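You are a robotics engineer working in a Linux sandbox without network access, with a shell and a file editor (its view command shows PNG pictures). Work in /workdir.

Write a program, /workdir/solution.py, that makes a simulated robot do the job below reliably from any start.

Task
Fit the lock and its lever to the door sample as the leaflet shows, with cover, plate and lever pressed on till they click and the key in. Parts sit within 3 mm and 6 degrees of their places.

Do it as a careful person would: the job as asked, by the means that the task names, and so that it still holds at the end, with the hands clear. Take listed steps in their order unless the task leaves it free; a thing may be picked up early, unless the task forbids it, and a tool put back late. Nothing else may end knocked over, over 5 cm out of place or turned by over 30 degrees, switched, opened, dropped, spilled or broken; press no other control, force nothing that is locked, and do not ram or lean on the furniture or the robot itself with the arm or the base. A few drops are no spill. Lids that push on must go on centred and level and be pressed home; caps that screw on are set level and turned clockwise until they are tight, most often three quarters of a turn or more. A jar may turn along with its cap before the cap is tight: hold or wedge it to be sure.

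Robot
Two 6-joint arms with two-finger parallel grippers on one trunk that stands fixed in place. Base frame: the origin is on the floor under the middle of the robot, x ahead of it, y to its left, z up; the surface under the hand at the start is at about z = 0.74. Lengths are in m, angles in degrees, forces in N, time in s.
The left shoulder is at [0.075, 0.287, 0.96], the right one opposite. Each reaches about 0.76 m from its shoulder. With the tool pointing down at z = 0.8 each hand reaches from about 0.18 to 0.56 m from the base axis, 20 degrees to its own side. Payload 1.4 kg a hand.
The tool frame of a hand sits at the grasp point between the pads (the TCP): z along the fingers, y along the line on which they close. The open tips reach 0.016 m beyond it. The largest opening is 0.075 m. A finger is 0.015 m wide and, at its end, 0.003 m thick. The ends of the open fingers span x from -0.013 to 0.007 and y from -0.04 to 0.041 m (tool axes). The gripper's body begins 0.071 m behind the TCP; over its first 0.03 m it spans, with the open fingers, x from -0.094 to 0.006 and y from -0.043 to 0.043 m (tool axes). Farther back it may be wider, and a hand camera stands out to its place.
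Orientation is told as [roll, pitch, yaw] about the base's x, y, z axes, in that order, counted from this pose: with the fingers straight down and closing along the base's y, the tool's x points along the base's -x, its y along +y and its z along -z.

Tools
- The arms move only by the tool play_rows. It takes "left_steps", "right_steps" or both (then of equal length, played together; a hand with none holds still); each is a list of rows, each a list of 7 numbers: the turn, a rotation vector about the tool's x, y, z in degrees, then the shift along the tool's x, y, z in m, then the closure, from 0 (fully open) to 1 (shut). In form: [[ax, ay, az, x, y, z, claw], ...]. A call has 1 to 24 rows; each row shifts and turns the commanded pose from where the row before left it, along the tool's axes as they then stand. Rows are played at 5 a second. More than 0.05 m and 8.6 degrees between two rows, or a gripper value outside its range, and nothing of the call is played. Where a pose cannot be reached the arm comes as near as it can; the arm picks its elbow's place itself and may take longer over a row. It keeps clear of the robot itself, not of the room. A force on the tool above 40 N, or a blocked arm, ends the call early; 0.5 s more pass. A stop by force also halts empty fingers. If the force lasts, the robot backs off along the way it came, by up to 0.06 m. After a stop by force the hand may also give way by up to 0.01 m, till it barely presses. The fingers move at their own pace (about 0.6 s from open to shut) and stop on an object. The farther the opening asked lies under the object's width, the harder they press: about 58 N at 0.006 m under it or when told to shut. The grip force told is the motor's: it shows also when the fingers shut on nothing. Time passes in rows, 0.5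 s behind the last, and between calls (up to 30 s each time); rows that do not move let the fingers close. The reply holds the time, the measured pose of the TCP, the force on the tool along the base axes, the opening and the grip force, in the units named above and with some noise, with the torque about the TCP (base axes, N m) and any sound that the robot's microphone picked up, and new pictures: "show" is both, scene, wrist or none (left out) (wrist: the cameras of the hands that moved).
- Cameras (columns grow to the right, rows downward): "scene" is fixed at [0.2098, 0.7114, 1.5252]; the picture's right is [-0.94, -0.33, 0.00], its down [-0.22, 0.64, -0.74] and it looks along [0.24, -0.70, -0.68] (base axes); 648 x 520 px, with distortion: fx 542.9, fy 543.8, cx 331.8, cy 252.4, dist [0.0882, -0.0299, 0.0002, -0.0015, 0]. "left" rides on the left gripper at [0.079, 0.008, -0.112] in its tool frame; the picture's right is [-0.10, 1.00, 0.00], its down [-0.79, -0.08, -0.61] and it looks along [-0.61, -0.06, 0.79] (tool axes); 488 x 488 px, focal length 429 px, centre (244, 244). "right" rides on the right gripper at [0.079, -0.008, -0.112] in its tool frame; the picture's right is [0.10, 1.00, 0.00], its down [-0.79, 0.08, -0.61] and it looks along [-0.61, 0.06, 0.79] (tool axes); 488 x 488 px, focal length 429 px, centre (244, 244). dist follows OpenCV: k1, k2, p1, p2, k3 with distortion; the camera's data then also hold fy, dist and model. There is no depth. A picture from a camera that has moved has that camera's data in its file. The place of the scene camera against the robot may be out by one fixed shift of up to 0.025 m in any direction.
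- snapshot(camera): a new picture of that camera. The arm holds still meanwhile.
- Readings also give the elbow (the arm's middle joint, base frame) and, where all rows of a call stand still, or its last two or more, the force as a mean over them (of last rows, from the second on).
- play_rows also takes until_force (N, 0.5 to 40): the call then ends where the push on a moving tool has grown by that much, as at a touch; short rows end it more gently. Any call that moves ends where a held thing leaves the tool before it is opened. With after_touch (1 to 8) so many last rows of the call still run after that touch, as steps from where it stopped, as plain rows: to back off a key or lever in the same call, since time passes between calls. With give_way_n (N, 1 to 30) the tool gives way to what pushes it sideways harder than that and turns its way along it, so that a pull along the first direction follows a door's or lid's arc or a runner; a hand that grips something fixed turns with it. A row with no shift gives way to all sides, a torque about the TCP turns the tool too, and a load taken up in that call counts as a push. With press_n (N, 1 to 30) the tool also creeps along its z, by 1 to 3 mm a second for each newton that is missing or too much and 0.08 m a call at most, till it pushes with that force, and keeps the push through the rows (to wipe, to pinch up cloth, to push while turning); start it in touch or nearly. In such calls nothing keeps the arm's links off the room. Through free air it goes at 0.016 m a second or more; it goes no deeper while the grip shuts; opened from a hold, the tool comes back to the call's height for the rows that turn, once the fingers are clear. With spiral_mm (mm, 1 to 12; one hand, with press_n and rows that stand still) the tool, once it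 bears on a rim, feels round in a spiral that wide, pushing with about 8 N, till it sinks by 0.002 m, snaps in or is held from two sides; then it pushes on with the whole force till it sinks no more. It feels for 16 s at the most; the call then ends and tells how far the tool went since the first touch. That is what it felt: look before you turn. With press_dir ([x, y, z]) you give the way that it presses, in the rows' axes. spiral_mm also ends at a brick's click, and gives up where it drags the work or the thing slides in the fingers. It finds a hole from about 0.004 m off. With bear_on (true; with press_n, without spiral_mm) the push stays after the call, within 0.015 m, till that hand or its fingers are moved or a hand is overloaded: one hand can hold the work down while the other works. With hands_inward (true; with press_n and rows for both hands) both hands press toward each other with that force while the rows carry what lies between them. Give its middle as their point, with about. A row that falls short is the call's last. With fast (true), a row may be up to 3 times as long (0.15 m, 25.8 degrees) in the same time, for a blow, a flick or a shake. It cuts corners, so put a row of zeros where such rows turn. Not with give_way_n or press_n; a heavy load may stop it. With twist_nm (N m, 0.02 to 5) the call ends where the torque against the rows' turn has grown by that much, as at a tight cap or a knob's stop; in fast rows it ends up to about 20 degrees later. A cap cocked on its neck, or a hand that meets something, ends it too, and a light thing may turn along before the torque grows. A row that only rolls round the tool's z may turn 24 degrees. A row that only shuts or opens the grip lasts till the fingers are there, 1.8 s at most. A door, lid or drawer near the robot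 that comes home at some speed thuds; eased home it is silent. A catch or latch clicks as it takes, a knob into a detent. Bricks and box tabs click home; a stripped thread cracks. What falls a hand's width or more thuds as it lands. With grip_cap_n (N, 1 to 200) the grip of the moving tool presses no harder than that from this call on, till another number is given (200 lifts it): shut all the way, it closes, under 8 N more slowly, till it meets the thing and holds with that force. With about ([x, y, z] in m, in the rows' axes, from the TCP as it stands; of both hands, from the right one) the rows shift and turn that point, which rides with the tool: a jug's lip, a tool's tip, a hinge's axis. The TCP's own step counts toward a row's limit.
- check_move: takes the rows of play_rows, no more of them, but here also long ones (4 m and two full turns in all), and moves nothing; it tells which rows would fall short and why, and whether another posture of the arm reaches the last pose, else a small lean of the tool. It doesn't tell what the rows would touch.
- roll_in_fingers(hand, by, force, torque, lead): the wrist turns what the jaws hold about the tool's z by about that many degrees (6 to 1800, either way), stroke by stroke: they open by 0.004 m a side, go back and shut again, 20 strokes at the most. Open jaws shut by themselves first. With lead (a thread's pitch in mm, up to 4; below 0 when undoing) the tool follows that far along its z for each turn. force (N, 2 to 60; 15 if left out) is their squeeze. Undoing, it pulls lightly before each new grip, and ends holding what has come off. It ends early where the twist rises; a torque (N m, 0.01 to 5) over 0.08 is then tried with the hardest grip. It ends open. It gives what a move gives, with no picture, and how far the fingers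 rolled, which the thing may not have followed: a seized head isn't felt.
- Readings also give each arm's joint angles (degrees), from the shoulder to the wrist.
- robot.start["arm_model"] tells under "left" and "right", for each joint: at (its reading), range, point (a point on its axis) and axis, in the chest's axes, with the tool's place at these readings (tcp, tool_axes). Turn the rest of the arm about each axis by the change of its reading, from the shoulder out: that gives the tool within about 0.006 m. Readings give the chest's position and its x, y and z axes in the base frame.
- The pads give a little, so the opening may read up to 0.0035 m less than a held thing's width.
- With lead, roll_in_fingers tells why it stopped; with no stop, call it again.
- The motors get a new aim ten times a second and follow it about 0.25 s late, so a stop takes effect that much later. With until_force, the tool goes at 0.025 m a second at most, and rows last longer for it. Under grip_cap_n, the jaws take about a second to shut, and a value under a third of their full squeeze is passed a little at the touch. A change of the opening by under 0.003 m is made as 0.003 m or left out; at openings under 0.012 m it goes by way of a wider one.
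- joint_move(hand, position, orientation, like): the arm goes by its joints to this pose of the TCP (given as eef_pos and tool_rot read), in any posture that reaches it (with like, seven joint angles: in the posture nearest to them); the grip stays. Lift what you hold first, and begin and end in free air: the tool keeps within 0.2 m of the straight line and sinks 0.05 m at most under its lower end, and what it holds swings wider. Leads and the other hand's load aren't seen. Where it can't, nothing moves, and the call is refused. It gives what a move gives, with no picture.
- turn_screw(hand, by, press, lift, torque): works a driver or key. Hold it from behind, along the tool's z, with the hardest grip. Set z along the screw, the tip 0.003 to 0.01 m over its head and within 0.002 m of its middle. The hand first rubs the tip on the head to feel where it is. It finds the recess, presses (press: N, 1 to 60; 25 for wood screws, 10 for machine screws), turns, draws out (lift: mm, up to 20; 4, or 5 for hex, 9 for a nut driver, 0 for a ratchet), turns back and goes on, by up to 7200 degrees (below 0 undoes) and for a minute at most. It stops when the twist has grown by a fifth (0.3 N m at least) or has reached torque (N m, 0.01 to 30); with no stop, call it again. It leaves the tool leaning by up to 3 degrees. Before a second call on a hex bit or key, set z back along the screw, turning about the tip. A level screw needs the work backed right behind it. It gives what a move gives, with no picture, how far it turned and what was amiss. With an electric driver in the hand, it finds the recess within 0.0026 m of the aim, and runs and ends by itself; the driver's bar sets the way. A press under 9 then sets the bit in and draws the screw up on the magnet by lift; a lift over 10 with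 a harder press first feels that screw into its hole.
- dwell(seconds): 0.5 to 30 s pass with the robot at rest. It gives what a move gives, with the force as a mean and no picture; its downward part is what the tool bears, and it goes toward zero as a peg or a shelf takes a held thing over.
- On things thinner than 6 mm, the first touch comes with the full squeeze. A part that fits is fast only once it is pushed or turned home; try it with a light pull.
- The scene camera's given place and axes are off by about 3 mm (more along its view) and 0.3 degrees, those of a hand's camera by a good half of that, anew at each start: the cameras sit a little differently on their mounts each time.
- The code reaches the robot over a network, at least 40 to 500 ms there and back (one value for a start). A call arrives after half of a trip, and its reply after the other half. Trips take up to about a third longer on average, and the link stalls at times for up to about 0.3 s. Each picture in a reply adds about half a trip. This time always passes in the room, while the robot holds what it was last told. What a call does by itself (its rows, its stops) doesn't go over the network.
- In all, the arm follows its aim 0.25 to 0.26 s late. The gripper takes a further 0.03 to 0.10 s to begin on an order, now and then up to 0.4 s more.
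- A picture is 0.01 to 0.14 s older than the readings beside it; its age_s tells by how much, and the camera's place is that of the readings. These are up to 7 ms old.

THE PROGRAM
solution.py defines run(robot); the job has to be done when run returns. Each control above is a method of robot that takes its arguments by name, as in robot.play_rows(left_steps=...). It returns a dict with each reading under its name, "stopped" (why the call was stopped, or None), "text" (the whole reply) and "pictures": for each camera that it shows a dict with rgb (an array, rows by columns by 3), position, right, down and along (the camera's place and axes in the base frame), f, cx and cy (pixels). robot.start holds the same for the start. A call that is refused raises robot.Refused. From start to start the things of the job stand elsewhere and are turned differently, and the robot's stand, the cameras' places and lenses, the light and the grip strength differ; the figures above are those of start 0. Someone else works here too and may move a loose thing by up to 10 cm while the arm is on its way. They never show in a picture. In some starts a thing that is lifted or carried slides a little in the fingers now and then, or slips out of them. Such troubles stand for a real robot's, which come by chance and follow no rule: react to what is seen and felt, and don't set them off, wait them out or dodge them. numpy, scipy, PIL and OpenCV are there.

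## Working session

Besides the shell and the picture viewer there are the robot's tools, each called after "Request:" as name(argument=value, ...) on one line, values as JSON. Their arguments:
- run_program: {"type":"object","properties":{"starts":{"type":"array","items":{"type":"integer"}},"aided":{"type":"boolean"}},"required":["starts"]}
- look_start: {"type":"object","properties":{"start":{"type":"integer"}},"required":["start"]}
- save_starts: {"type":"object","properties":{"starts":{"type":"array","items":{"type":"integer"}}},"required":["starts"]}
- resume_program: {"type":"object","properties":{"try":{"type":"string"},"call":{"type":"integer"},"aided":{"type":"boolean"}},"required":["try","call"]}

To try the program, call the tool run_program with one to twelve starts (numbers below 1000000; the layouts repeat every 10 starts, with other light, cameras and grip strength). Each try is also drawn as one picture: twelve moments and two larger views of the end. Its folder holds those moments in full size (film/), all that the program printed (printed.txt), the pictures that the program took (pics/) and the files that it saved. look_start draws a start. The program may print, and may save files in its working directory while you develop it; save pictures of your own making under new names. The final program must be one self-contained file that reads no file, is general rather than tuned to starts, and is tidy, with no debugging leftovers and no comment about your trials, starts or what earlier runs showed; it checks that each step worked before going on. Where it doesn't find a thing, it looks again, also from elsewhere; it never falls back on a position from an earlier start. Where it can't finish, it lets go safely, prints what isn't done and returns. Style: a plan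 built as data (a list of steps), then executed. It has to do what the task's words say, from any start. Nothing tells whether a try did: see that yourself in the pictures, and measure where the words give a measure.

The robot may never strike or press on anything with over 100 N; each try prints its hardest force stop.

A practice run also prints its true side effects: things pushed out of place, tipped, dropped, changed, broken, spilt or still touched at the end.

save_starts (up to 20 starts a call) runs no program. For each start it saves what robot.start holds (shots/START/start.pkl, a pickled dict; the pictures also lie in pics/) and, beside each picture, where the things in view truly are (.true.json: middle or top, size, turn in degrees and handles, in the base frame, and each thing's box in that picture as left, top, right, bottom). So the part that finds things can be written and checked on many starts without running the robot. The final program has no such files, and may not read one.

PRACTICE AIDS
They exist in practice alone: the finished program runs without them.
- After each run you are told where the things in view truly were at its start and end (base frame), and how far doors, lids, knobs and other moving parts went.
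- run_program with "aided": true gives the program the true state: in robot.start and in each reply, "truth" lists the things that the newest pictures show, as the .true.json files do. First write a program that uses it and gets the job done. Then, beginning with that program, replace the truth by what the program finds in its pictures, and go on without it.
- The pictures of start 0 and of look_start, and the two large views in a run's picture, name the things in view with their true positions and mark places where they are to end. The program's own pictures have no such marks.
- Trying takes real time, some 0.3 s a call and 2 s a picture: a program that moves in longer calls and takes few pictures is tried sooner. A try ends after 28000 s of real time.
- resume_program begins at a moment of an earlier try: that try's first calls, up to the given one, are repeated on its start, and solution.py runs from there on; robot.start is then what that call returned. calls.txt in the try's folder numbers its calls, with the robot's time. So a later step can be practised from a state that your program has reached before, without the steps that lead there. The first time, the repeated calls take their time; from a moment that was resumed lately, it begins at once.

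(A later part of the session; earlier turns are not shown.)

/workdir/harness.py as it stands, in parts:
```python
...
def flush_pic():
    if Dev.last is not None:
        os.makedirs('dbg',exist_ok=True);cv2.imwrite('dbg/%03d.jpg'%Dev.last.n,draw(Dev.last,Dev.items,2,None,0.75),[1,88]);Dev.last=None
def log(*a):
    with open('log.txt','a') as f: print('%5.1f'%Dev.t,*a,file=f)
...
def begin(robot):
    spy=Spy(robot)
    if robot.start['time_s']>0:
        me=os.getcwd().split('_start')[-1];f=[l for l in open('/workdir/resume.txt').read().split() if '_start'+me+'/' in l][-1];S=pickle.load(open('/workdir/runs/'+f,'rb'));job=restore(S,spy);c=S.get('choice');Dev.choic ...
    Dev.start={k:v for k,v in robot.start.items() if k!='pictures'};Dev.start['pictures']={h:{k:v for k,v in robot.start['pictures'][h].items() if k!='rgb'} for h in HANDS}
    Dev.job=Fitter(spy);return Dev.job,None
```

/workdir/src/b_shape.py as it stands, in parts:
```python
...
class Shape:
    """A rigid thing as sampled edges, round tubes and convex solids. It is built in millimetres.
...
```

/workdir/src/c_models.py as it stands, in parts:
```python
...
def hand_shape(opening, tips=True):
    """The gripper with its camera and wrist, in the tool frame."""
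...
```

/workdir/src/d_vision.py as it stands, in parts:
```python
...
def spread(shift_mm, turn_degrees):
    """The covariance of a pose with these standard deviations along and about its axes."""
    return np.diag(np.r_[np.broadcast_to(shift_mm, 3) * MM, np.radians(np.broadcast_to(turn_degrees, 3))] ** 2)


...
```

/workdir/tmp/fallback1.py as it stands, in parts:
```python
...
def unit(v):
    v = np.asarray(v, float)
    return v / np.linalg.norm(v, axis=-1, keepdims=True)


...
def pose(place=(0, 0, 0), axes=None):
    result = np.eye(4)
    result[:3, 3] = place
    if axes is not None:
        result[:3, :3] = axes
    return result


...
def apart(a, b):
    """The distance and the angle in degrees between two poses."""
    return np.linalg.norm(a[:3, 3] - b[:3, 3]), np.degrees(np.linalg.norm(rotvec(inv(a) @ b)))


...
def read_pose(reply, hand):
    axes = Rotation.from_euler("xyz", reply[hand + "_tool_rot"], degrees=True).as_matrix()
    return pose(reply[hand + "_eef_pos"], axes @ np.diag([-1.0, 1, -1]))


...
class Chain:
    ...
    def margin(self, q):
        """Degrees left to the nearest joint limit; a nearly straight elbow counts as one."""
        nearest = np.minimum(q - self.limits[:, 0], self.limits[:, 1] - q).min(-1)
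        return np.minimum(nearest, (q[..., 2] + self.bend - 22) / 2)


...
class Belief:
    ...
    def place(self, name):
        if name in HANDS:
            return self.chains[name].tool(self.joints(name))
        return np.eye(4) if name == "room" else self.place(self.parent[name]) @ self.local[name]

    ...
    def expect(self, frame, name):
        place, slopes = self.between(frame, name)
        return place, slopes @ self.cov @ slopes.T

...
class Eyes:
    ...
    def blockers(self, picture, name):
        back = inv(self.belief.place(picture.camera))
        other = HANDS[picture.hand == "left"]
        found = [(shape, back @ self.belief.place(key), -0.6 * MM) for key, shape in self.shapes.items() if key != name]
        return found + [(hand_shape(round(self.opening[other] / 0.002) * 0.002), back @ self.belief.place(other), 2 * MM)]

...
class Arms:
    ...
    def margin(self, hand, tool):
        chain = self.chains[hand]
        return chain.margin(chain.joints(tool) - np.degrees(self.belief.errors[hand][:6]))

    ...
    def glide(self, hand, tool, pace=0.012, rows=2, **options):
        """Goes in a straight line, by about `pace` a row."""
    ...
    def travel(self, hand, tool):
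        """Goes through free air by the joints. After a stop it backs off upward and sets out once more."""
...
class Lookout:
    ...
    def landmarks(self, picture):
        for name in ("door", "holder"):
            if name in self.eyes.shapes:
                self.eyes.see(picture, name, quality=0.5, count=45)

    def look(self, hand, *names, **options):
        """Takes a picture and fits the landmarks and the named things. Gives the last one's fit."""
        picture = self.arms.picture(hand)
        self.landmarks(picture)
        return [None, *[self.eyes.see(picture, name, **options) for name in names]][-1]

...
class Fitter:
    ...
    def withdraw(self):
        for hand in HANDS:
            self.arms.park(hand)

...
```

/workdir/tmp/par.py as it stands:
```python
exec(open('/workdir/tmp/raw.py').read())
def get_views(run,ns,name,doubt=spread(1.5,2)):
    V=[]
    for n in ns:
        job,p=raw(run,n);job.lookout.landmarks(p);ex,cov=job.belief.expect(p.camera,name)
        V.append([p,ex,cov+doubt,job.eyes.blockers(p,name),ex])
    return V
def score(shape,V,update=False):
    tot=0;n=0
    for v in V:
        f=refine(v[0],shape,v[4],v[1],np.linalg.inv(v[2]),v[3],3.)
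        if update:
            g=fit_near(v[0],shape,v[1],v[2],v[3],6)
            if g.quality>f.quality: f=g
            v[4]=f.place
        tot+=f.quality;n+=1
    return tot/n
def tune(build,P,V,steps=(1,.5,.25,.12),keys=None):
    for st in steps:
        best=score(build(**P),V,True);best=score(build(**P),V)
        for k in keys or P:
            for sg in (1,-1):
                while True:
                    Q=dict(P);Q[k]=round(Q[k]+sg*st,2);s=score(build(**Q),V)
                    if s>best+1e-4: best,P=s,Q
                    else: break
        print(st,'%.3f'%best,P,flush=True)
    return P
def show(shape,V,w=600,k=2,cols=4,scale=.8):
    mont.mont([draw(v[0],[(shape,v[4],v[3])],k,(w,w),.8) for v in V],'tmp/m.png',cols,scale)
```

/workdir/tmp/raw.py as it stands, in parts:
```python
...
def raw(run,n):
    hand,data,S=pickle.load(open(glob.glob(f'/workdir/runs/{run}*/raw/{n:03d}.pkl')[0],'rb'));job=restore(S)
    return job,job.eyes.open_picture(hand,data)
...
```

```bash
cd /workdir && cat tmp/hunt.py; echo ------; cat tmp/cases.py; echo ------; cat tmp/p4.py; echo -----; cat harness.py; echo -----; cat dev.py
```

```text
exec(open('/workdir/tmp/cases.py').read())
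def flips(c,axes=(X,Y,Z)): return [about(np.array(c,float),turn(a,180)) for a in axes]
def spins(c,step,top=360): return [f@about(np.array(c,float),turn(Z,a)) for f in (np.eye(4),*flips(c,[Y])) for a in range(0,top,step)][1:]
EXTRA=dict(lock=([(.03,0,-1),(.03,0,1)],flips((-13.65,-30,0))),cylinder=([(1,-.165,0),(-1,-.165,0),-Z,Z],flips((0,-8,-33.3))),
 spindle=([X,-Z],[about(np.zeros(3),turn(Z,a)) for a in (30,60)]),rose=([Z,(0,.37,-1),-Z],spins((0,0,-3.9),20,180)),cover=([Z,-Z],flips((0,0,-4.45),[Y])),plate=([Z,-Z],spins((0,0,-4.45),30)),
 lever=([Y,-Y,-Z],[]),key=([X,-Z],[]))
def setup(c):
    H=None
    for n in c['ns']:
        job,p=raw(c['run'],n);job.lookout.landmarks(p);part=job.parts[c['name']]
        job.eyes.shapes.pop(c['name'],None)
        if H is None:
            part.shape=globals()[part.name+'_shape']();part.downs,part.twins=EXTRA[part.name];part.tint={'cylinder':lambda p:1,'key':lambda p:2*(p[:,2]>-24)}.get(part.name,lambda p:0)
            H=Hunt(job.eyes,part)
        H.eyes,H.belief=job.eyes,job.belief;H.add(p)
    return H
if __name__=='__main__':
  C=cases();ims=[]
  for i in map(int,sys.argv[1:]):
    c=C[i];H=setup(c);t=time.time();G=H.guesses(c['last'],.1);t1=time.time();S=H.best(G)
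    other=[s for s in H.ranking if apart(s.place,S.place)[1]>25 and s.merit<S.merit-.5][:1]
    print(i,c['name'],'%.0f+%.0fs'%(t1-t,time.time()-t1),(carry(S.place,H.shape.middle)*1000).round(),'up',S.place[2,:3].round(2),'afl %.1f'%(S.afloat*1e3),'m %.0f'%S.merit,[round(s.merit) for s in other],S.fits,flush=True)
    V=sorted(H.views,key=lambda v:-len(v[0].project(H.shape,v[1]@S.place,v[2])[0]))[:2]
    k=1 if c['name']=='lock' else 2
    for v in V:
        im=draw(v[0],[(H.shape,v[1]@S.place,v[2])],k,(320,320),.7).copy();cv2.putText(im,str(i),(280,20),0,.7,(0,255,255),2);ims.append(im)
  mont.mont(ims,'tmp/m%s.png'%sys.argv[1],6,1)
------
exec(open('/workdir/tmp/raw.py').read())
import re
def cases(runs=('040','042')):
    out=[]
    for r in runs:
        for d in sorted(glob.glob(f'/workdir/runs/{r}_start*')):
            cur=None
            for l in open(d+'/log.txt'):
                m=re.search(r'SLIP (\w+) \[(.*?)\]',l)
                if m: cur=dict(run=d.split('/')[-1],name=m[1],last=np.array(m[2].split(),float)*MM,ns=[]);out.append(cur)
                m=re.search(r'(?:view \w+|at once) (\d+)',l)
                if m and cur: cur['ns'].append(int(m[1]))
    return [c for c in out if c['ns']]
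------
exec(open('/workdir/tmp/par.py').read())
def rest(hx,hy,zb,r0,r1,w,ya,yb,zt=-7.2):
    s=Shape();s.box((-11-hx,-30-hy,-31),(-11+hx,-30+hy,zb),step=5)
    for y in (-30-ya,yb,-30+ya): s.box((r0,y-w,zb),(r1,y+w,zt),step=4,without=('-z',))
    return s
P=dict(hx=36,hy=90,zb=-25,r0=-45,r1=23,w=6,ya=78,yb=-30,zt=-7.2)
V=[]
for run,ns in (('042_start72',(19,20,21,22)),('040_start65',(29,31))):
  for n in ns:
    job,p=raw(run,n);job.lookout.landmarks(p);ex,cov=job.belief.expect(p.camera,'rest');job.eyes.shapes.pop('rest',None)
    V.append([p,ex,cov+spread((8,8,.5),(.3,.3,4)),job.eyes.blockers(p,'rest'),ex])
score(rest(**P),V,True)
if len(sys.argv)>1: P=tune(rest,P,V,(2,1,.5))
show(rest(**P),V,700,2,3,.9)
-----
# development harness: logging, annotated pictures, checkpoints
import os
np.set_printoptions(precision=2,suppress=True,linewidth=250)
class Dev: job=None;calls=0;last=None;n=0;items=[];t=0
def flush_pic():
    if Dev.last is not None:
        os.makedirs('dbg',exist_ok=True);cv2.imwrite('dbg/%03d.jpg'%Dev.last.n,draw(Dev.last,Dev.items,2,None,0.75),[1,88]);Dev.last=None
def log(*a):
    with open('log.txt','a') as f: print('%5.1f'%Dev.t,*a,file=f)
def note(*w):
    if isinstance(w[0],Picture):
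        p,name,fit,s=w;E=Dev.job.eyes
        if Dev.last is not p: flush_pic();Dev.last=p;Dev.items=[]
        if fit.count:
            Dev.items.append((E.shapes.get(name) or E.kinds[name].shape,fit.place,E.blockers(p,name)))
            d=six_of(inv(E.belief.between(p.camera,name)[0])@fit.place)*np.r_[[1e3]*3,[57.3]*3] if s>=0 else ''
            log('  pic',p.n,p.hand[0],name,fit,'s%.0f'%s,np.round(d,1) if s>=0 else 'NEW')
    else: log(*[np.round(x*np.r_[[1e3]*3,[57.3]*3],1) if isinstance(x,np.ndarray) and x.shape==(6,) else np.round(x,1) if isinstance(x,np.ndarray) else x for x in w])
class Spy:
    def __init__(s,robot): s.r=robot;s.start=robot.start;s.Refused=robot.Refused
    def __getattr__(s,k):
        def call(**kw):
            r=getattr(s.r,k)(**kw);Dev.calls+=1;Dev.t=r.get('time_s',Dev.t)
            extra=[l for l in r['text'].split('\n') if not l.startswith(('stops so far','time_s','left_','right_','chest','left joints','right joints'))]
            opts={a:b for a,b in kw.items() if not a.endswith('_steps') and a not in('camera','press_dir')}
            if k!='snapshot' and (extra or opts or r['stopped']):
                h='left' if 'left_steps' in kw or kw.get('hand')=='left' else 'right'
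                log('CALL',Dev.calls,k,opts,'F',r.get(h+'_force'),' | '.join(extra)[:400])
            if k=='snapshot':
                Dev.n+=1;os.makedirs('raw',exist_ok=True)
            return r
        return call
_open=Eyes.open_picture
def _op(self,hand,data):
    p=_open(self,hand,data);p.n=Dev.n
    if Dev.last is not None: flush_pic()
    Dev.last=p;Dev.items=[]
    pickle.dump((hand,data,state(Dev.job)),open('raw/%03d.pkl'%p.n,'wb'))
    return p
Eyes.open_picture=_op
def state(job):
    b=dict(job.belief.__dict__);b.pop('chains')
    plain=lambda o:{k:v for k,v in o.__dict__.items() if k not in('eyes','arms','lookout','belief','parts','robot','chains','kinds','shapes','reply','planner')}
    return dict(b=b,shapes={k:(v.__dict__) for k,v in job.eyes.shapes.items()} if False else list(job.eyes.shapes),e=plain(job.eyes),a=plain(job.arms),l=plain(job.lookout),j=plain(job),start=Dev.start,calls=Dev.calls,n=Dev.n)
def restore(S,robot=None):
    class R: start=S['start']
    job=Fitter(R);job.belief.__dict__.update(S['b']);job.eyes.__dict__.update(S['e']);job.arms.__dict__.update(S['a']);job.lookout.__dict__.update(S['l']);job.__dict__.update(S['j'])
    if 'platform' not in S['shapes']: job.belief.put('platform','room',np.eye(4),spread(0,0));job.arms.aim={h:job.belief.q[h].copy() for h in HANDS}
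    for k in [k for k in S['shapes'] if k!='platform2']: job.eyes.shapes[k]=job.eyes.kinds[k].shape if k in job.eyes.kinds else globals()[k+'_shape']()
    for k in job.eyes.shapes:
        if k in job.parts and job.belief.parent[k] not in('table','holder'): job.eyes.shapes[k]=job.eyes.shapes[k].unshaded()
    Dev.start=S['start'];Dev.job=job
    if robot: job.arms.robot=robot;job.arms.absorb(robot.start);Dev.calls=S['calls'];Dev.n=S['n']
    return job
def mark(tag,choice=None): checkpoint(Dev.job,tag,choice)
def checkpoint(job,tag,choice=None):
    job.arms.absorb(job.arms.robot.dwell(seconds=0.5));S=state(job);S['tag']=tag;S['choice']=choice and (choice.hand,[i for i,g in enumerate(job.parts[tag[5:]].grips) if g is choice.grip][0],choice.goal)
    pickle.dump(S,open('ck_%d.pkl'%Dev.calls,'wb'));log('CHECKPOINT',Dev.calls,tag)
def begin(robot):
    spy=Spy(robot)
    if robot.start['time_s']>0:
        me=os.getcwd().split('_start')[-1];f=[l for l in open('/workdir/resume.txt').read().split() if '_start'+me+'/' in l][-1];S=pickle.load(open('/workdir/runs/'+f,'rb'));job=restore(S,spy);c=S.get('choice');Dev.choice=c and Choice(0,c[0],job.parts[S['tag'][5:]].grips[c[1]],c[2]);return job,S['tag']
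    Dev.start={k:v for k,v in robot.start.items() if k!='pictures'};Dev.start['pictures']={h:{k:v for k,v in robot.start['pictures'][h].items() if k!='rgb'} for h in HANDS}
    Dev.job=Fitter(spy);return Dev.job,None
-----
import glob,pickle,sys,json,time
for _f in sorted(glob.glob('/workdir/src/*.py')): exec(compile(open(_f).read(),_f,'exec'))
sys.path.insert(0,'/workdir');import mont
np.set_printoptions(precision=2,suppress=True,linewidth=200)
def draw(pic,items,k=2,crop=None,gamma=1.0):
    im=cv2.resize((((pic.rgb[:,:,::-1]/255.)**gamma)*255).astype('u1'),None,fx=k,fy=k,interpolation=cv2.INTER_CUBIC);U=[]
    for it in items:
        P,u,n,sh=pic.project(it[0],it[1],it[2] if len(it)>2 else ())
        if not len(u): continue
        o,s=pic.crossings(u,n,sh,3);g=(s*np.exp(-.5*(o/.7)**2)).max(1);U.append(u)
        for a,gg in zip(u,g): cv2.circle(im,tuple(((a+.5)*k*8-4).astype(int)),8,(0,255,0) if gg>.4 else (0,0,255),-1,cv2.LINE_AA,3)
    if crop:
        c=((U[0].min(0)+U[0].max(0))/2*k).astype(int) if U else np.array([244*k,200*k]);x0=np.clip(c[0]-crop[0]//2,0,488*k-crop[0]);y0=np.clip(c[1]-crop[1]//2,0,488*k-crop[1])
        return im[y0:y0+crop[1],x0:x0+crop[0]]
    return im
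def truth(s):
    d={}
    for ss in (s%10,s%10+10):
      for c in ['scene','left','right']:
        for t in json.load(open(f'/workdir/shots/{ss}/pics/000_{c}.true.json'))['things']: d[t['name']]=t
    return d
```

```bash
cd /workdir && cat tmp/drop.py; echo ------; cat tmp/sol_stat.py; echo ------; cat tmp/sol_dev.py; echo -----; cat build.py; echo ----; cat tmp/sum.sh; cat tmp/raw.py; cat tmp/ed.py; cat resume.txt
```

```text
# dev hook: lets go of a held part at a given row of its next travel
Dev.drop={}
_follow=Arms.follow
def follow(A,hand,path,*a,**k):
    name=A.held[hand]
    if name in Dev.drop and len(path)>8 and sys._getframe(1).f_code.co_name=='travel':
        row=min(Dev.drop.pop(name),len(path)-3);send=A.robot.play_rows;aims=[]
        class R:
            def __getattr__(s,k): return getattr(robot,k)
            def play_rows(s,**kw):
                rows=[list(r) for r in kw[hand+'_steps']]
                for r in rows[row-1:]: r[6]=max(0,1-(A.width[hand]+.03)/.075)
                r=send(**{hand+'_steps':rows});r['stopped']='the thing left the tool';log('DROP',name,row);return r
        robot=A.robot;A.robot=R()
        try: return _follow(A,hand,path[:row+1],*a,**k)
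        finally: A.robot=robot
    return _follow(A,hand,path,*a,**k)
Arms.follow=follow
------
exec(open('/workdir/dev.py').read());exec(open('/workdir/harness.py').read())
class Stop(Exception): pass
_rec=Fitter.recover
def recover(job):
    hand,name=job.busy;A=job.arms;B=job.belief
    if not getattr(Dev,'slip',0): return _rec(job)
    P=B.place(name);shape=job.eyes.shapes.pop(name);mid=carry(P,job.parts[name].middle)
    log('SLIP',name,(mid*1000).round(),'low',(carry(P,shape.cloud)[:,2].min()*1000).round()-740,'from',(Dev.origin*1000).round(),'opening',job.eyes.opening[hand])
    job.lookout.look(hand);log('at once',Dev.n);checkpoint(job,'slip '+name);A.claw[hand]=0;A.rise(hand,.03)
    for h,tool in islice(job.lookout.viewpoints(np.r_[mid[:2],.76],.04),4):
        A.park(HANDS[h=='left']);A.travel(h,tool);job.lookout.look(h);log('view',name,Dev.n)
    raise Stop()
Fitter.recover=recover
_take=Fitter.take
def take(job,part,choice):
    Dev.origin=carry(job.belief.place(part.name),part.middle);_take(job,part,choice)
Fitter.take=take
_note=note
def note(*w):
    if w[0]=='MISSING' and 'slipped' in str(w[1]): Dev.slip=1
    _note(*w)
def run(robot):
  job,tag=begin(robot);A=job.arms;B=job.belief
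  try:
   job.survey("holder","lock","cylinder","plate","cover");checkpoint(job,'survey')
   for name in job.parts:
    job.fit(name);checkpoint(job,name)
   for h in HANDS: A.park(h)
   log('DONE')
  except (Setback,Stop) as e: log('SETBACK',e)
  finally: flush_pic()
------
exec(open('/workdir/dev.py').read());exec(open('/workdir/harness.py').read())
def run(robot):
  job,tag=begin(robot);A=job.arms;B=job.belief
  names=list(job.parts)
  try:
   if tag is None:
    job.survey("holder","lock","cylinder","plate","cover");checkpoint(job,'survey');tag='survey'
   if tag.startswith('held'):
    tag=tag[5:];job.put_in(job.parts[tag],Dev.choice);checkpoint(job,tag)
   for name in names[(names.index(tag)+1 if tag in names else 0):]:
    job.fit(name);checkpoint(job,name)
   for h in HANDS: A.park(h)
   log('DONE')
  except Setback as e: log('SETBACK',e)
  finally: flush_pic()
-----
import glob,re,ast
s=open('/workdir/head.txt').read()+''.join(open(f).read() for f in sorted(glob.glob('/workdir/src/*.py')))
s=re.sub(r'\n\ndef (note|mark)\(\*what\):\n    pass\n','',s)
s=re.sub(r'(?m)^ *(note|mark)\(.*\n','',s)
s=re.sub(r' as trouble:\n(?!.*trouble)',':\n',s)
ast.parse(s);open('/workdir/solution.py','w').write(s)
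print(len(s.splitlines()),'lines; longest',max(map(len,s.splitlines())))
----
#!/bin/bash
for d in /workdir/runs/$1_start*; do echo "== $(basename $d) $(grep -E 'CHECKPOINT' $d/log.txt | grep -v held | awk '{printf "%s:%d ", substr($4,1,3), $1}')"; grep -E "MISSING|MOVED|SETBACK|AGAIN|SLIP|left the|blocked|thud|DONE|FOUND|PLAN|excess [1-9]" $d/log.txt | sed 's/  */ /g; s/; the commanded.*//; s/play_rows {} //' | cut -c1-${3:-170} | head -${2:-12}; done
exec(open('/workdir/dev.py').read());exec(open('/workdir/harness.py').read())
Eyes.open_picture=_open
def note(*w): pass
def raw(run,n):
    hand,data,S=pickle.load(open(glob.glob(f'/workdir/runs/{run}*/raw/{n:03d}.pkl')[0],'rb'));job=restore(S)
    return job,job.eyes.open_picture(hand,data)
def zoom(pic,c,w,h,k,gamma=.8):
    im=((pic.rgb[:,:,::-1]/255.)**gamma*255).astype('u1');x0=int(np.clip(c[0]-w//2,0,488-w));y0=int(np.clip(c[1]-h//2,0,488-h))
    return cv2.resize(im[y0:y0+h,x0:x0+w],None,fx=k,fy=k,interpolation=cv2.INTER_CUBIC)
def sub(p,*pairs):
    p='/workdir/src/'+p if '/' not in p else p
    s=open(p).read()
    for a,b in pairs:
        assert s.count(a)==1,(p,a,s.count(a));s=s.replace(a,b)
    open(p,'w').write(s)
030_start39/ck_234.pkl
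030_start37/ck_235.pkl
```

```bash
cd /workdir && cat tmp/par.py; cat > tmp/p4.py <<'E'
exec(open('/workdir/tmp/par.py').read())
def rest(hx,hy,zb,r0,r1,w,ya,yb,yc,zt=-7.2):
    s=Shape();s.box((-11-hx,-30-hy,-31),(-11+hx,-30+hy,zb),step=5)
    for y in (ya,yb,yc): s.box((r0,y-w,zb),(r1,y+w,zt),step=4,without=('-z',))
    return s
P=dict(hx=36,hy=90,zb=-25,r0=-45,r1=23,w=7.5,ya=-102,yb=-32,yc=38,zt=-7.2)
V=[]
for run,ns in (('042_start72',(19,20,21,22)),('040_start65',(29,31))):
  for n in ns:
    job,p=raw(run,n);job.lookout.landmarks(p);ex,cov=job.belief.expect(p.camera,'rest');job.eyes.shapes.pop('rest',None)
    V.append([p,ex,cov+spread((8,8,.5),(.3,.3,4)),job.eyes.blockers(p,'rest'),ex])
score(rest(**P),V,True)
if len(sys.argv)>1: P=tune(rest,P,V,(2,1,.5))
show(rest(**P),V,700,2,3,.9)
E
time python tmp/p4.py 1 | tail -8
```

```text
exec(open('/workdir/tmp/raw.py').read())
def get_views(run,ns,name,doubt=spread(1.5,2)):
    V=[]
    for n in ns:
        job,p=raw(run,n);job.lookout.landmarks(p);ex,cov=job.belief.expect(p.camera,name)
        V.append([p,ex,cov+doubt,job.eyes.blockers(p,name),ex])
    return V
def score(shape,V,update=False):
    tot=0;n=0
    for v in V:
        f=refine(v[0],shape,v[4],v[1],np.linalg.inv(v[2]),v[3],3.)
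        if update:
            g=fit_near(v[0],shape,v[1],v[2],v[3],6)
            if g.quality>f.quality: f=g
            v[4]=f.place
        tot+=f.quality;n+=1
    return tot/n
def tune(build,P,V,steps=(1,.5,.25,.12),keys=None):
    for st in steps:
        best=score(build(**P),V,True);best=score(build(**P),V)
        for k in keys or P:
            for sg in (1,-1):
                while True:
                    Q=dict(P);Q[k]=round(Q[k]+sg*st,2);s=score(build(**Q),V)
                    if s>best+1e-4: best,P=s,Q
                    else: break
        print(st,'%.3f'%best,P,flush=True)
    return P
def show(shape,V,w=600,k=2,cols=4,scale=.8):
    mont.mont([draw(v[0],[(shape,v[4],v[3])],k,(w,w),.8) for v in V],'tmp/m.png',cols,scale)
2 0.600 {'hx': 36, 'hy': 92, 'zb': -23, 'r0': -45, 'r1': 23, 'w': 7.5, 'ya': -100, 'yb': -32, 'yc': 38, 'zt': -7.2}
1 0.636 {'hx': 36, 'hy': 89, 'zb': -24, 'r0': -45, 'r1': 23, 'w': 7.5, 'ya': -100, 'yb': -32, 'yc': 38, 'zt': -8.2}
0.5 0.715 {'hx': 36, 'hy': 88.5, 'zb': -24, 'r0': -45, 'r1': 23, 'w': 8.0, 'ya': -100.5, 'yb': -32, 'yc': 38.5, 'zt': -7.7}
real	0m11.980s
user	0m12.160s
sys	0m0.216s
```

View /workdir/tmp/m.png

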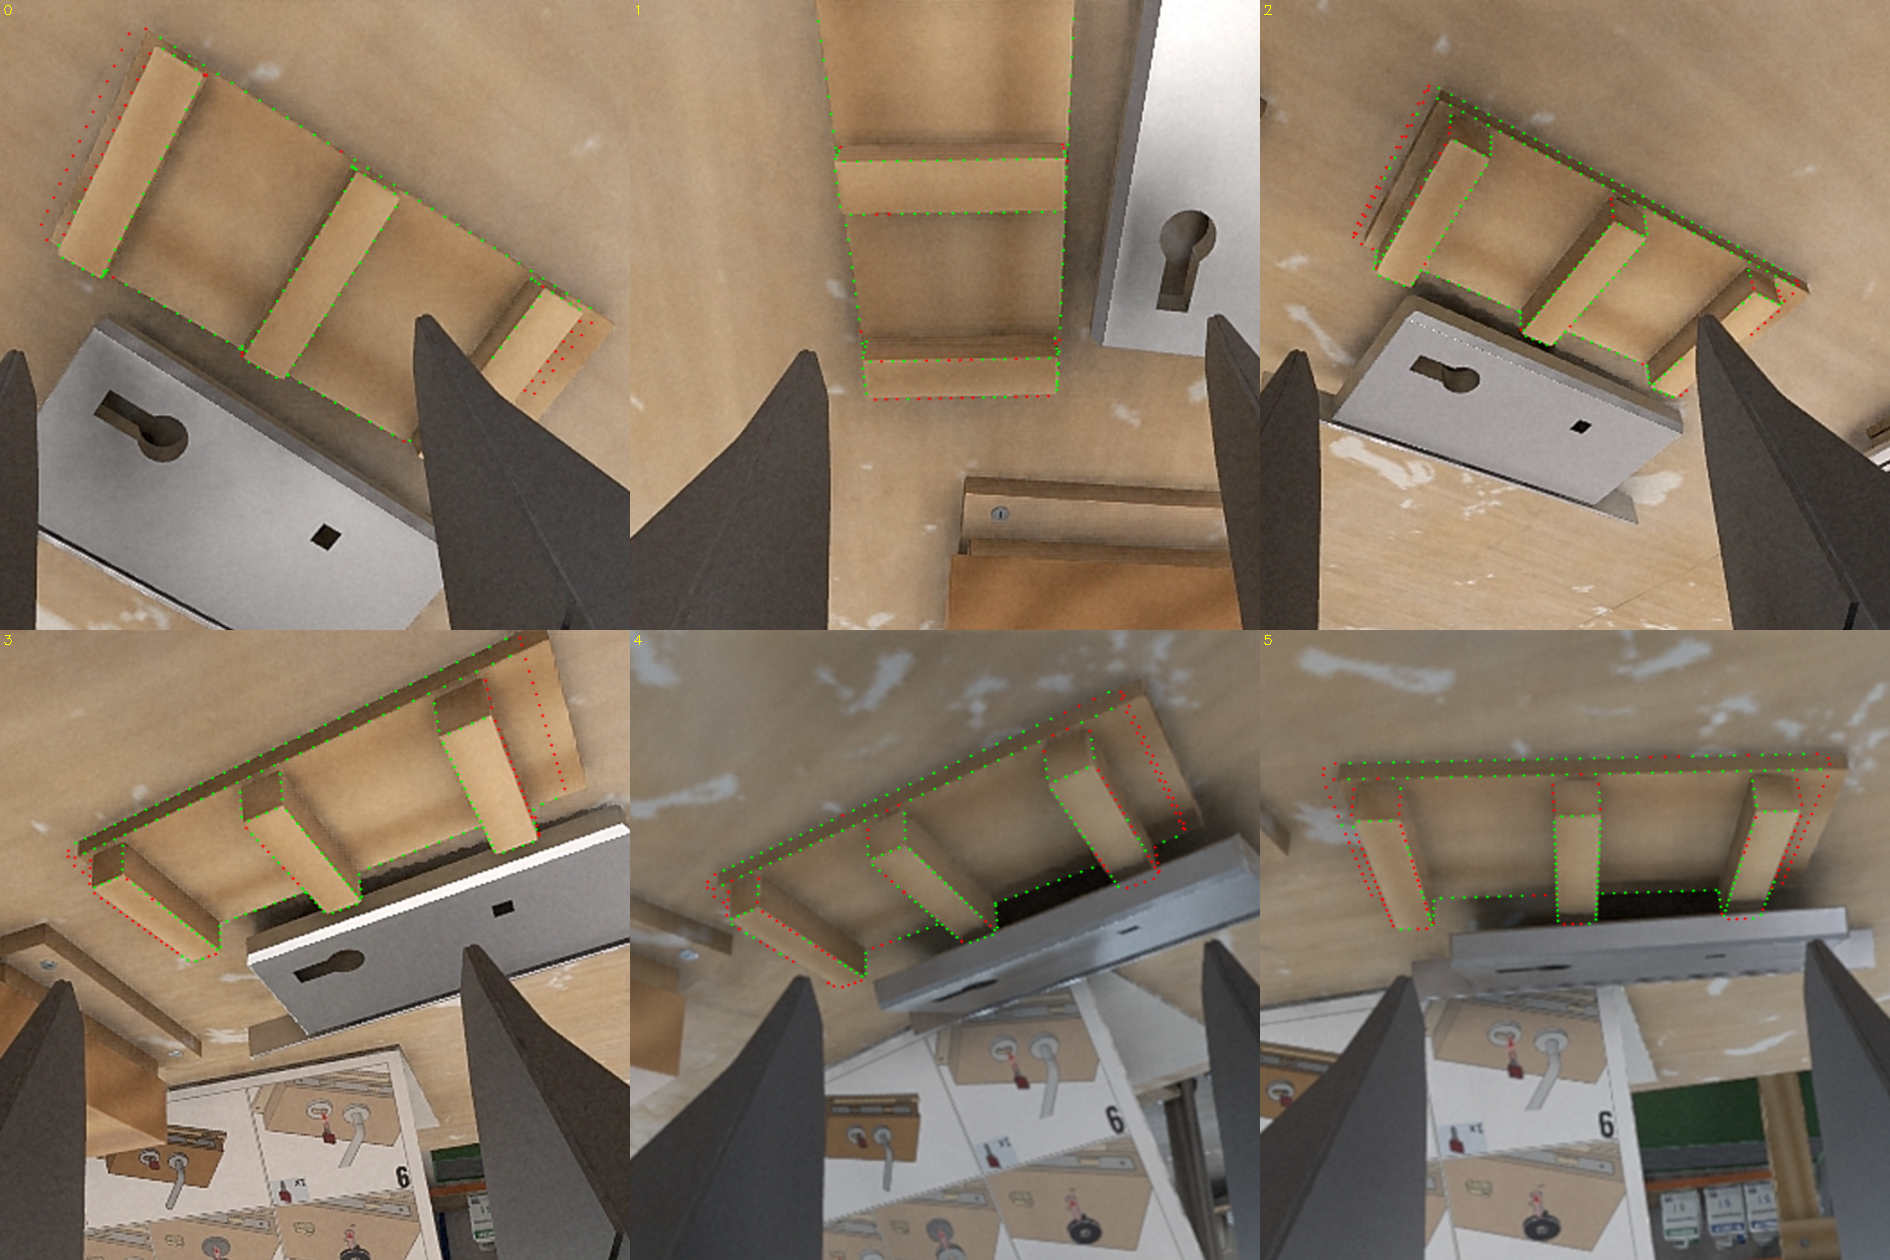

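```bash
cd /workdir && sed -i 's/^P=dict.*/P=dict(hx=36,hy=90,zb=-25,r0=-45,r1=23,w=8,ya=-105,yb=-37,yc=33,zt=-7.2)/' tmp/p4.py && time python tmp/p4.py 1 | tail -8
```

```text
2 0.700 {'hx': 36, 'hy': 90, 'zb': -23, 'r0': -45, 'r1': 23, 'w': 8, 'ya': -105, 'yb': -37, 'yc': 33, 'zt': -7.2}
1 0.727 {'hx': 36, 'hy': 91, 'zb': -24, 'r0': -45, 'r1': 22, 'w': 8, 'ya': -105, 'yb': -37, 'yc': 33, 'zt': -7.2}
0.5 0.738 {'hx': 36, 'hy': 90.5, 'zb': -24, 'r0': -45, 'r1': 22.5, 'w': 8, 'ya': -105.5, 'yb': -37, 'yc': 33, 'zt': -7.7}
real	0m11.546s
user	0m11.901s
sys	0m0.156s
```

```bash
cd /workdir && cat > tmp/sol_meet.py <<'E'
exec(open('/workdir/dev.py').read());exec(open('/workdir/harness.py').read())
def run(robot):
  job,tag=begin(robot);A=job.arms;B=job.belief
  try:
    job.withdraw()
    def tool(z,x,p,back): 
        z=unit(z);x=unit(np.subtract(x,z*(z@x)));return pose(np.array(p)-back*z,np.c_[x,np.cross(z,x),z])
    P=(.42,0,.92)
    for name,zl,xl,zr,xr,wl,wr,end in (('disc',(.4,-1,-.2),(0,0,-1),(.4,1,-.2),(-1,0,0),.054,.074,.011),('thin',(.4,-1,-.2),(0,0,-1),(.4,1,-.2),(0,0,-1),.008,.02,.012),('ninety',(.4,-.6,-.7),(-1,0,0),(.4,.6,-.7),(-1,0,0),.008,.02,.02)):
        A.claw['left']=1-wl/.075;A.claw['right']=1-wr/.075
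        log(name,A.margin('left',tool(zl,xl,P,end)),A.margin('right',tool(zr,xr,P,end)))
        A.travel('left',tool(zl,xl,P,end));A.travel('right',tool(zr,xr,P,.09))
        for b in (.06,.045,.035,.025,.018,end):
            r=A.glide('right',tool(zr,xr,P,b),.006)
            g=gap(hand_shape(wl),read_pose(r,'left'),hand_shape(wr),read_pose(r,'right'),.1)
            log(name,b,'read gap %.1f'%(g*1e3),'short %.1f'%(apart(B.place('right'),tool(zr,xr,P,b))[0]*1e3),r['stopped'])
        job.lookout.look('right')
        A.glide('right',tool(zr,xr,P,.09));job.withdraw()
  except (Setback,robot.Refused) as e: log('SETBACK',e)
  finally: flush_pic()
E
cp tmp/sol_meet.py solution.py
```

```text
(no output)
```

Request:
run_program(starts=[0])

```text
start 0: the program ran to its end; ended at 115 s after 45 calls; force stops 0; side effects: none; picture: runs/043_start0/film.png
truly, at the start (base frame, m): mortise lock middle [0.563, 0.301, 0.771], turned -96.0 degrees; lock cylinder middle [0.272, -0.304, 0.774], turned 177.0 degrees; square spindle middle [0.561, -0.26, 0.791], turned -92.0 degrees; handle rose middle [0.631, -0.277, 0.769], turned -92.0 degrees; door key middle [0.558, -0.395, 0.772], turned -92.0 degrees; rose cover middle [0.426, 0.176, 0.745], turned -34.0 degrees; keyhole plate middle [0.38, 0.015, 0.744], turned 170.0 degrees; door lever middle [0.674, -0.398, 0.798], turned -92.0 degrees; fittings holder middle [0.599, -0.336, 0.768], turned -92.0 degrees
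truly, at the end (base frame, m): mortise lock middle [0.563, 0.301, 0.771], turned -96.0 degrees; lock cylinder middle [0.272, -0.304, 0.774], turned 177.0 degrees; square spindle middle [0.561, -0.26, 0.791], turned -92.0 degrees; handle rose middle [0.631, -0.277, 0.769], turned -92.0 degrees; door key middle [0.558, -0.395, 0.772], turned -92.0 degrees; rose cover middle [0.426, 0.176, 0.745], turned -34.0 degrees; keyhole plate middle [0.38, 0.015, 0.744], turned 170.0 degrees; door lever middle [0.674, -0.398, 0.798], turned -92.0 degrees; drain grate middle [0.431, 0.485, 0.76], turned -90.0 degrees; grate rest middle [0.431, 0.485, 0.749], turned -90.0 degrees; dip tube middle [0.535, 0.482, 0.761], turned -90.0 degrees; lock rest middle [0.573, 0.3, 0.752], turned -96.0 degrees
```

```bash
cd /workdir && cut -c1-260 runs/043_start0/log.txt; ls runs/043_start0/dbg
```

```text
  6.2 disc 36.97189973236601 32.07768769722468
 21.0 disc 0.06 read gap 24.5 short 1.7 None
 22.5 disc 0.045 read gap 18.5 short 1.2 None
 23.9 disc 0.035 read gap 16.8 short 1.9 None
 25.2 disc 0.025 read gap 16.6 short 0.9 None
 26.7 disc 0.018 read gap 19.4 short 2.8 None
 28.0 disc 0.011 read gap 17.1 short 1.7 None
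 44.5 thin 36.99056519291342 36.97490538239196
 61.3 thin 0.06 read gap 31.4 short 2.2 None
 63.0 thin 0.045 read gap 17.9 short 0.6 None
 64.3 thin 0.035 read gap 8.9 short 2.2 None
 65.6 thin 0.025 read gap 4.9 short 0.8 None
 67.0 thin 0.018 read gap -0.3 short 1.1 None
 68.3 thin 0.012 read gap -0.5 short 3.1 None
 85.8 ninety 37.78612524832881 37.78190405253526
 96.8 ninety 0.06 read gap 15.2 short 2.5 None
 98.4 ninety 0.045 read gap 6.3 short 0.6 None
 99.7 ninety 0.035 read gap 0.0 short 2.4 None
101.1 ninety 0.025 read gap -2.3 short 3.0 None
102.4 ninety 0.018 read gap -2.0 short 4.7 None
103.5 ninety 0.02 read gap -2.2 short 3.1 None
001.jpg
002.jpg
003.jpg
```

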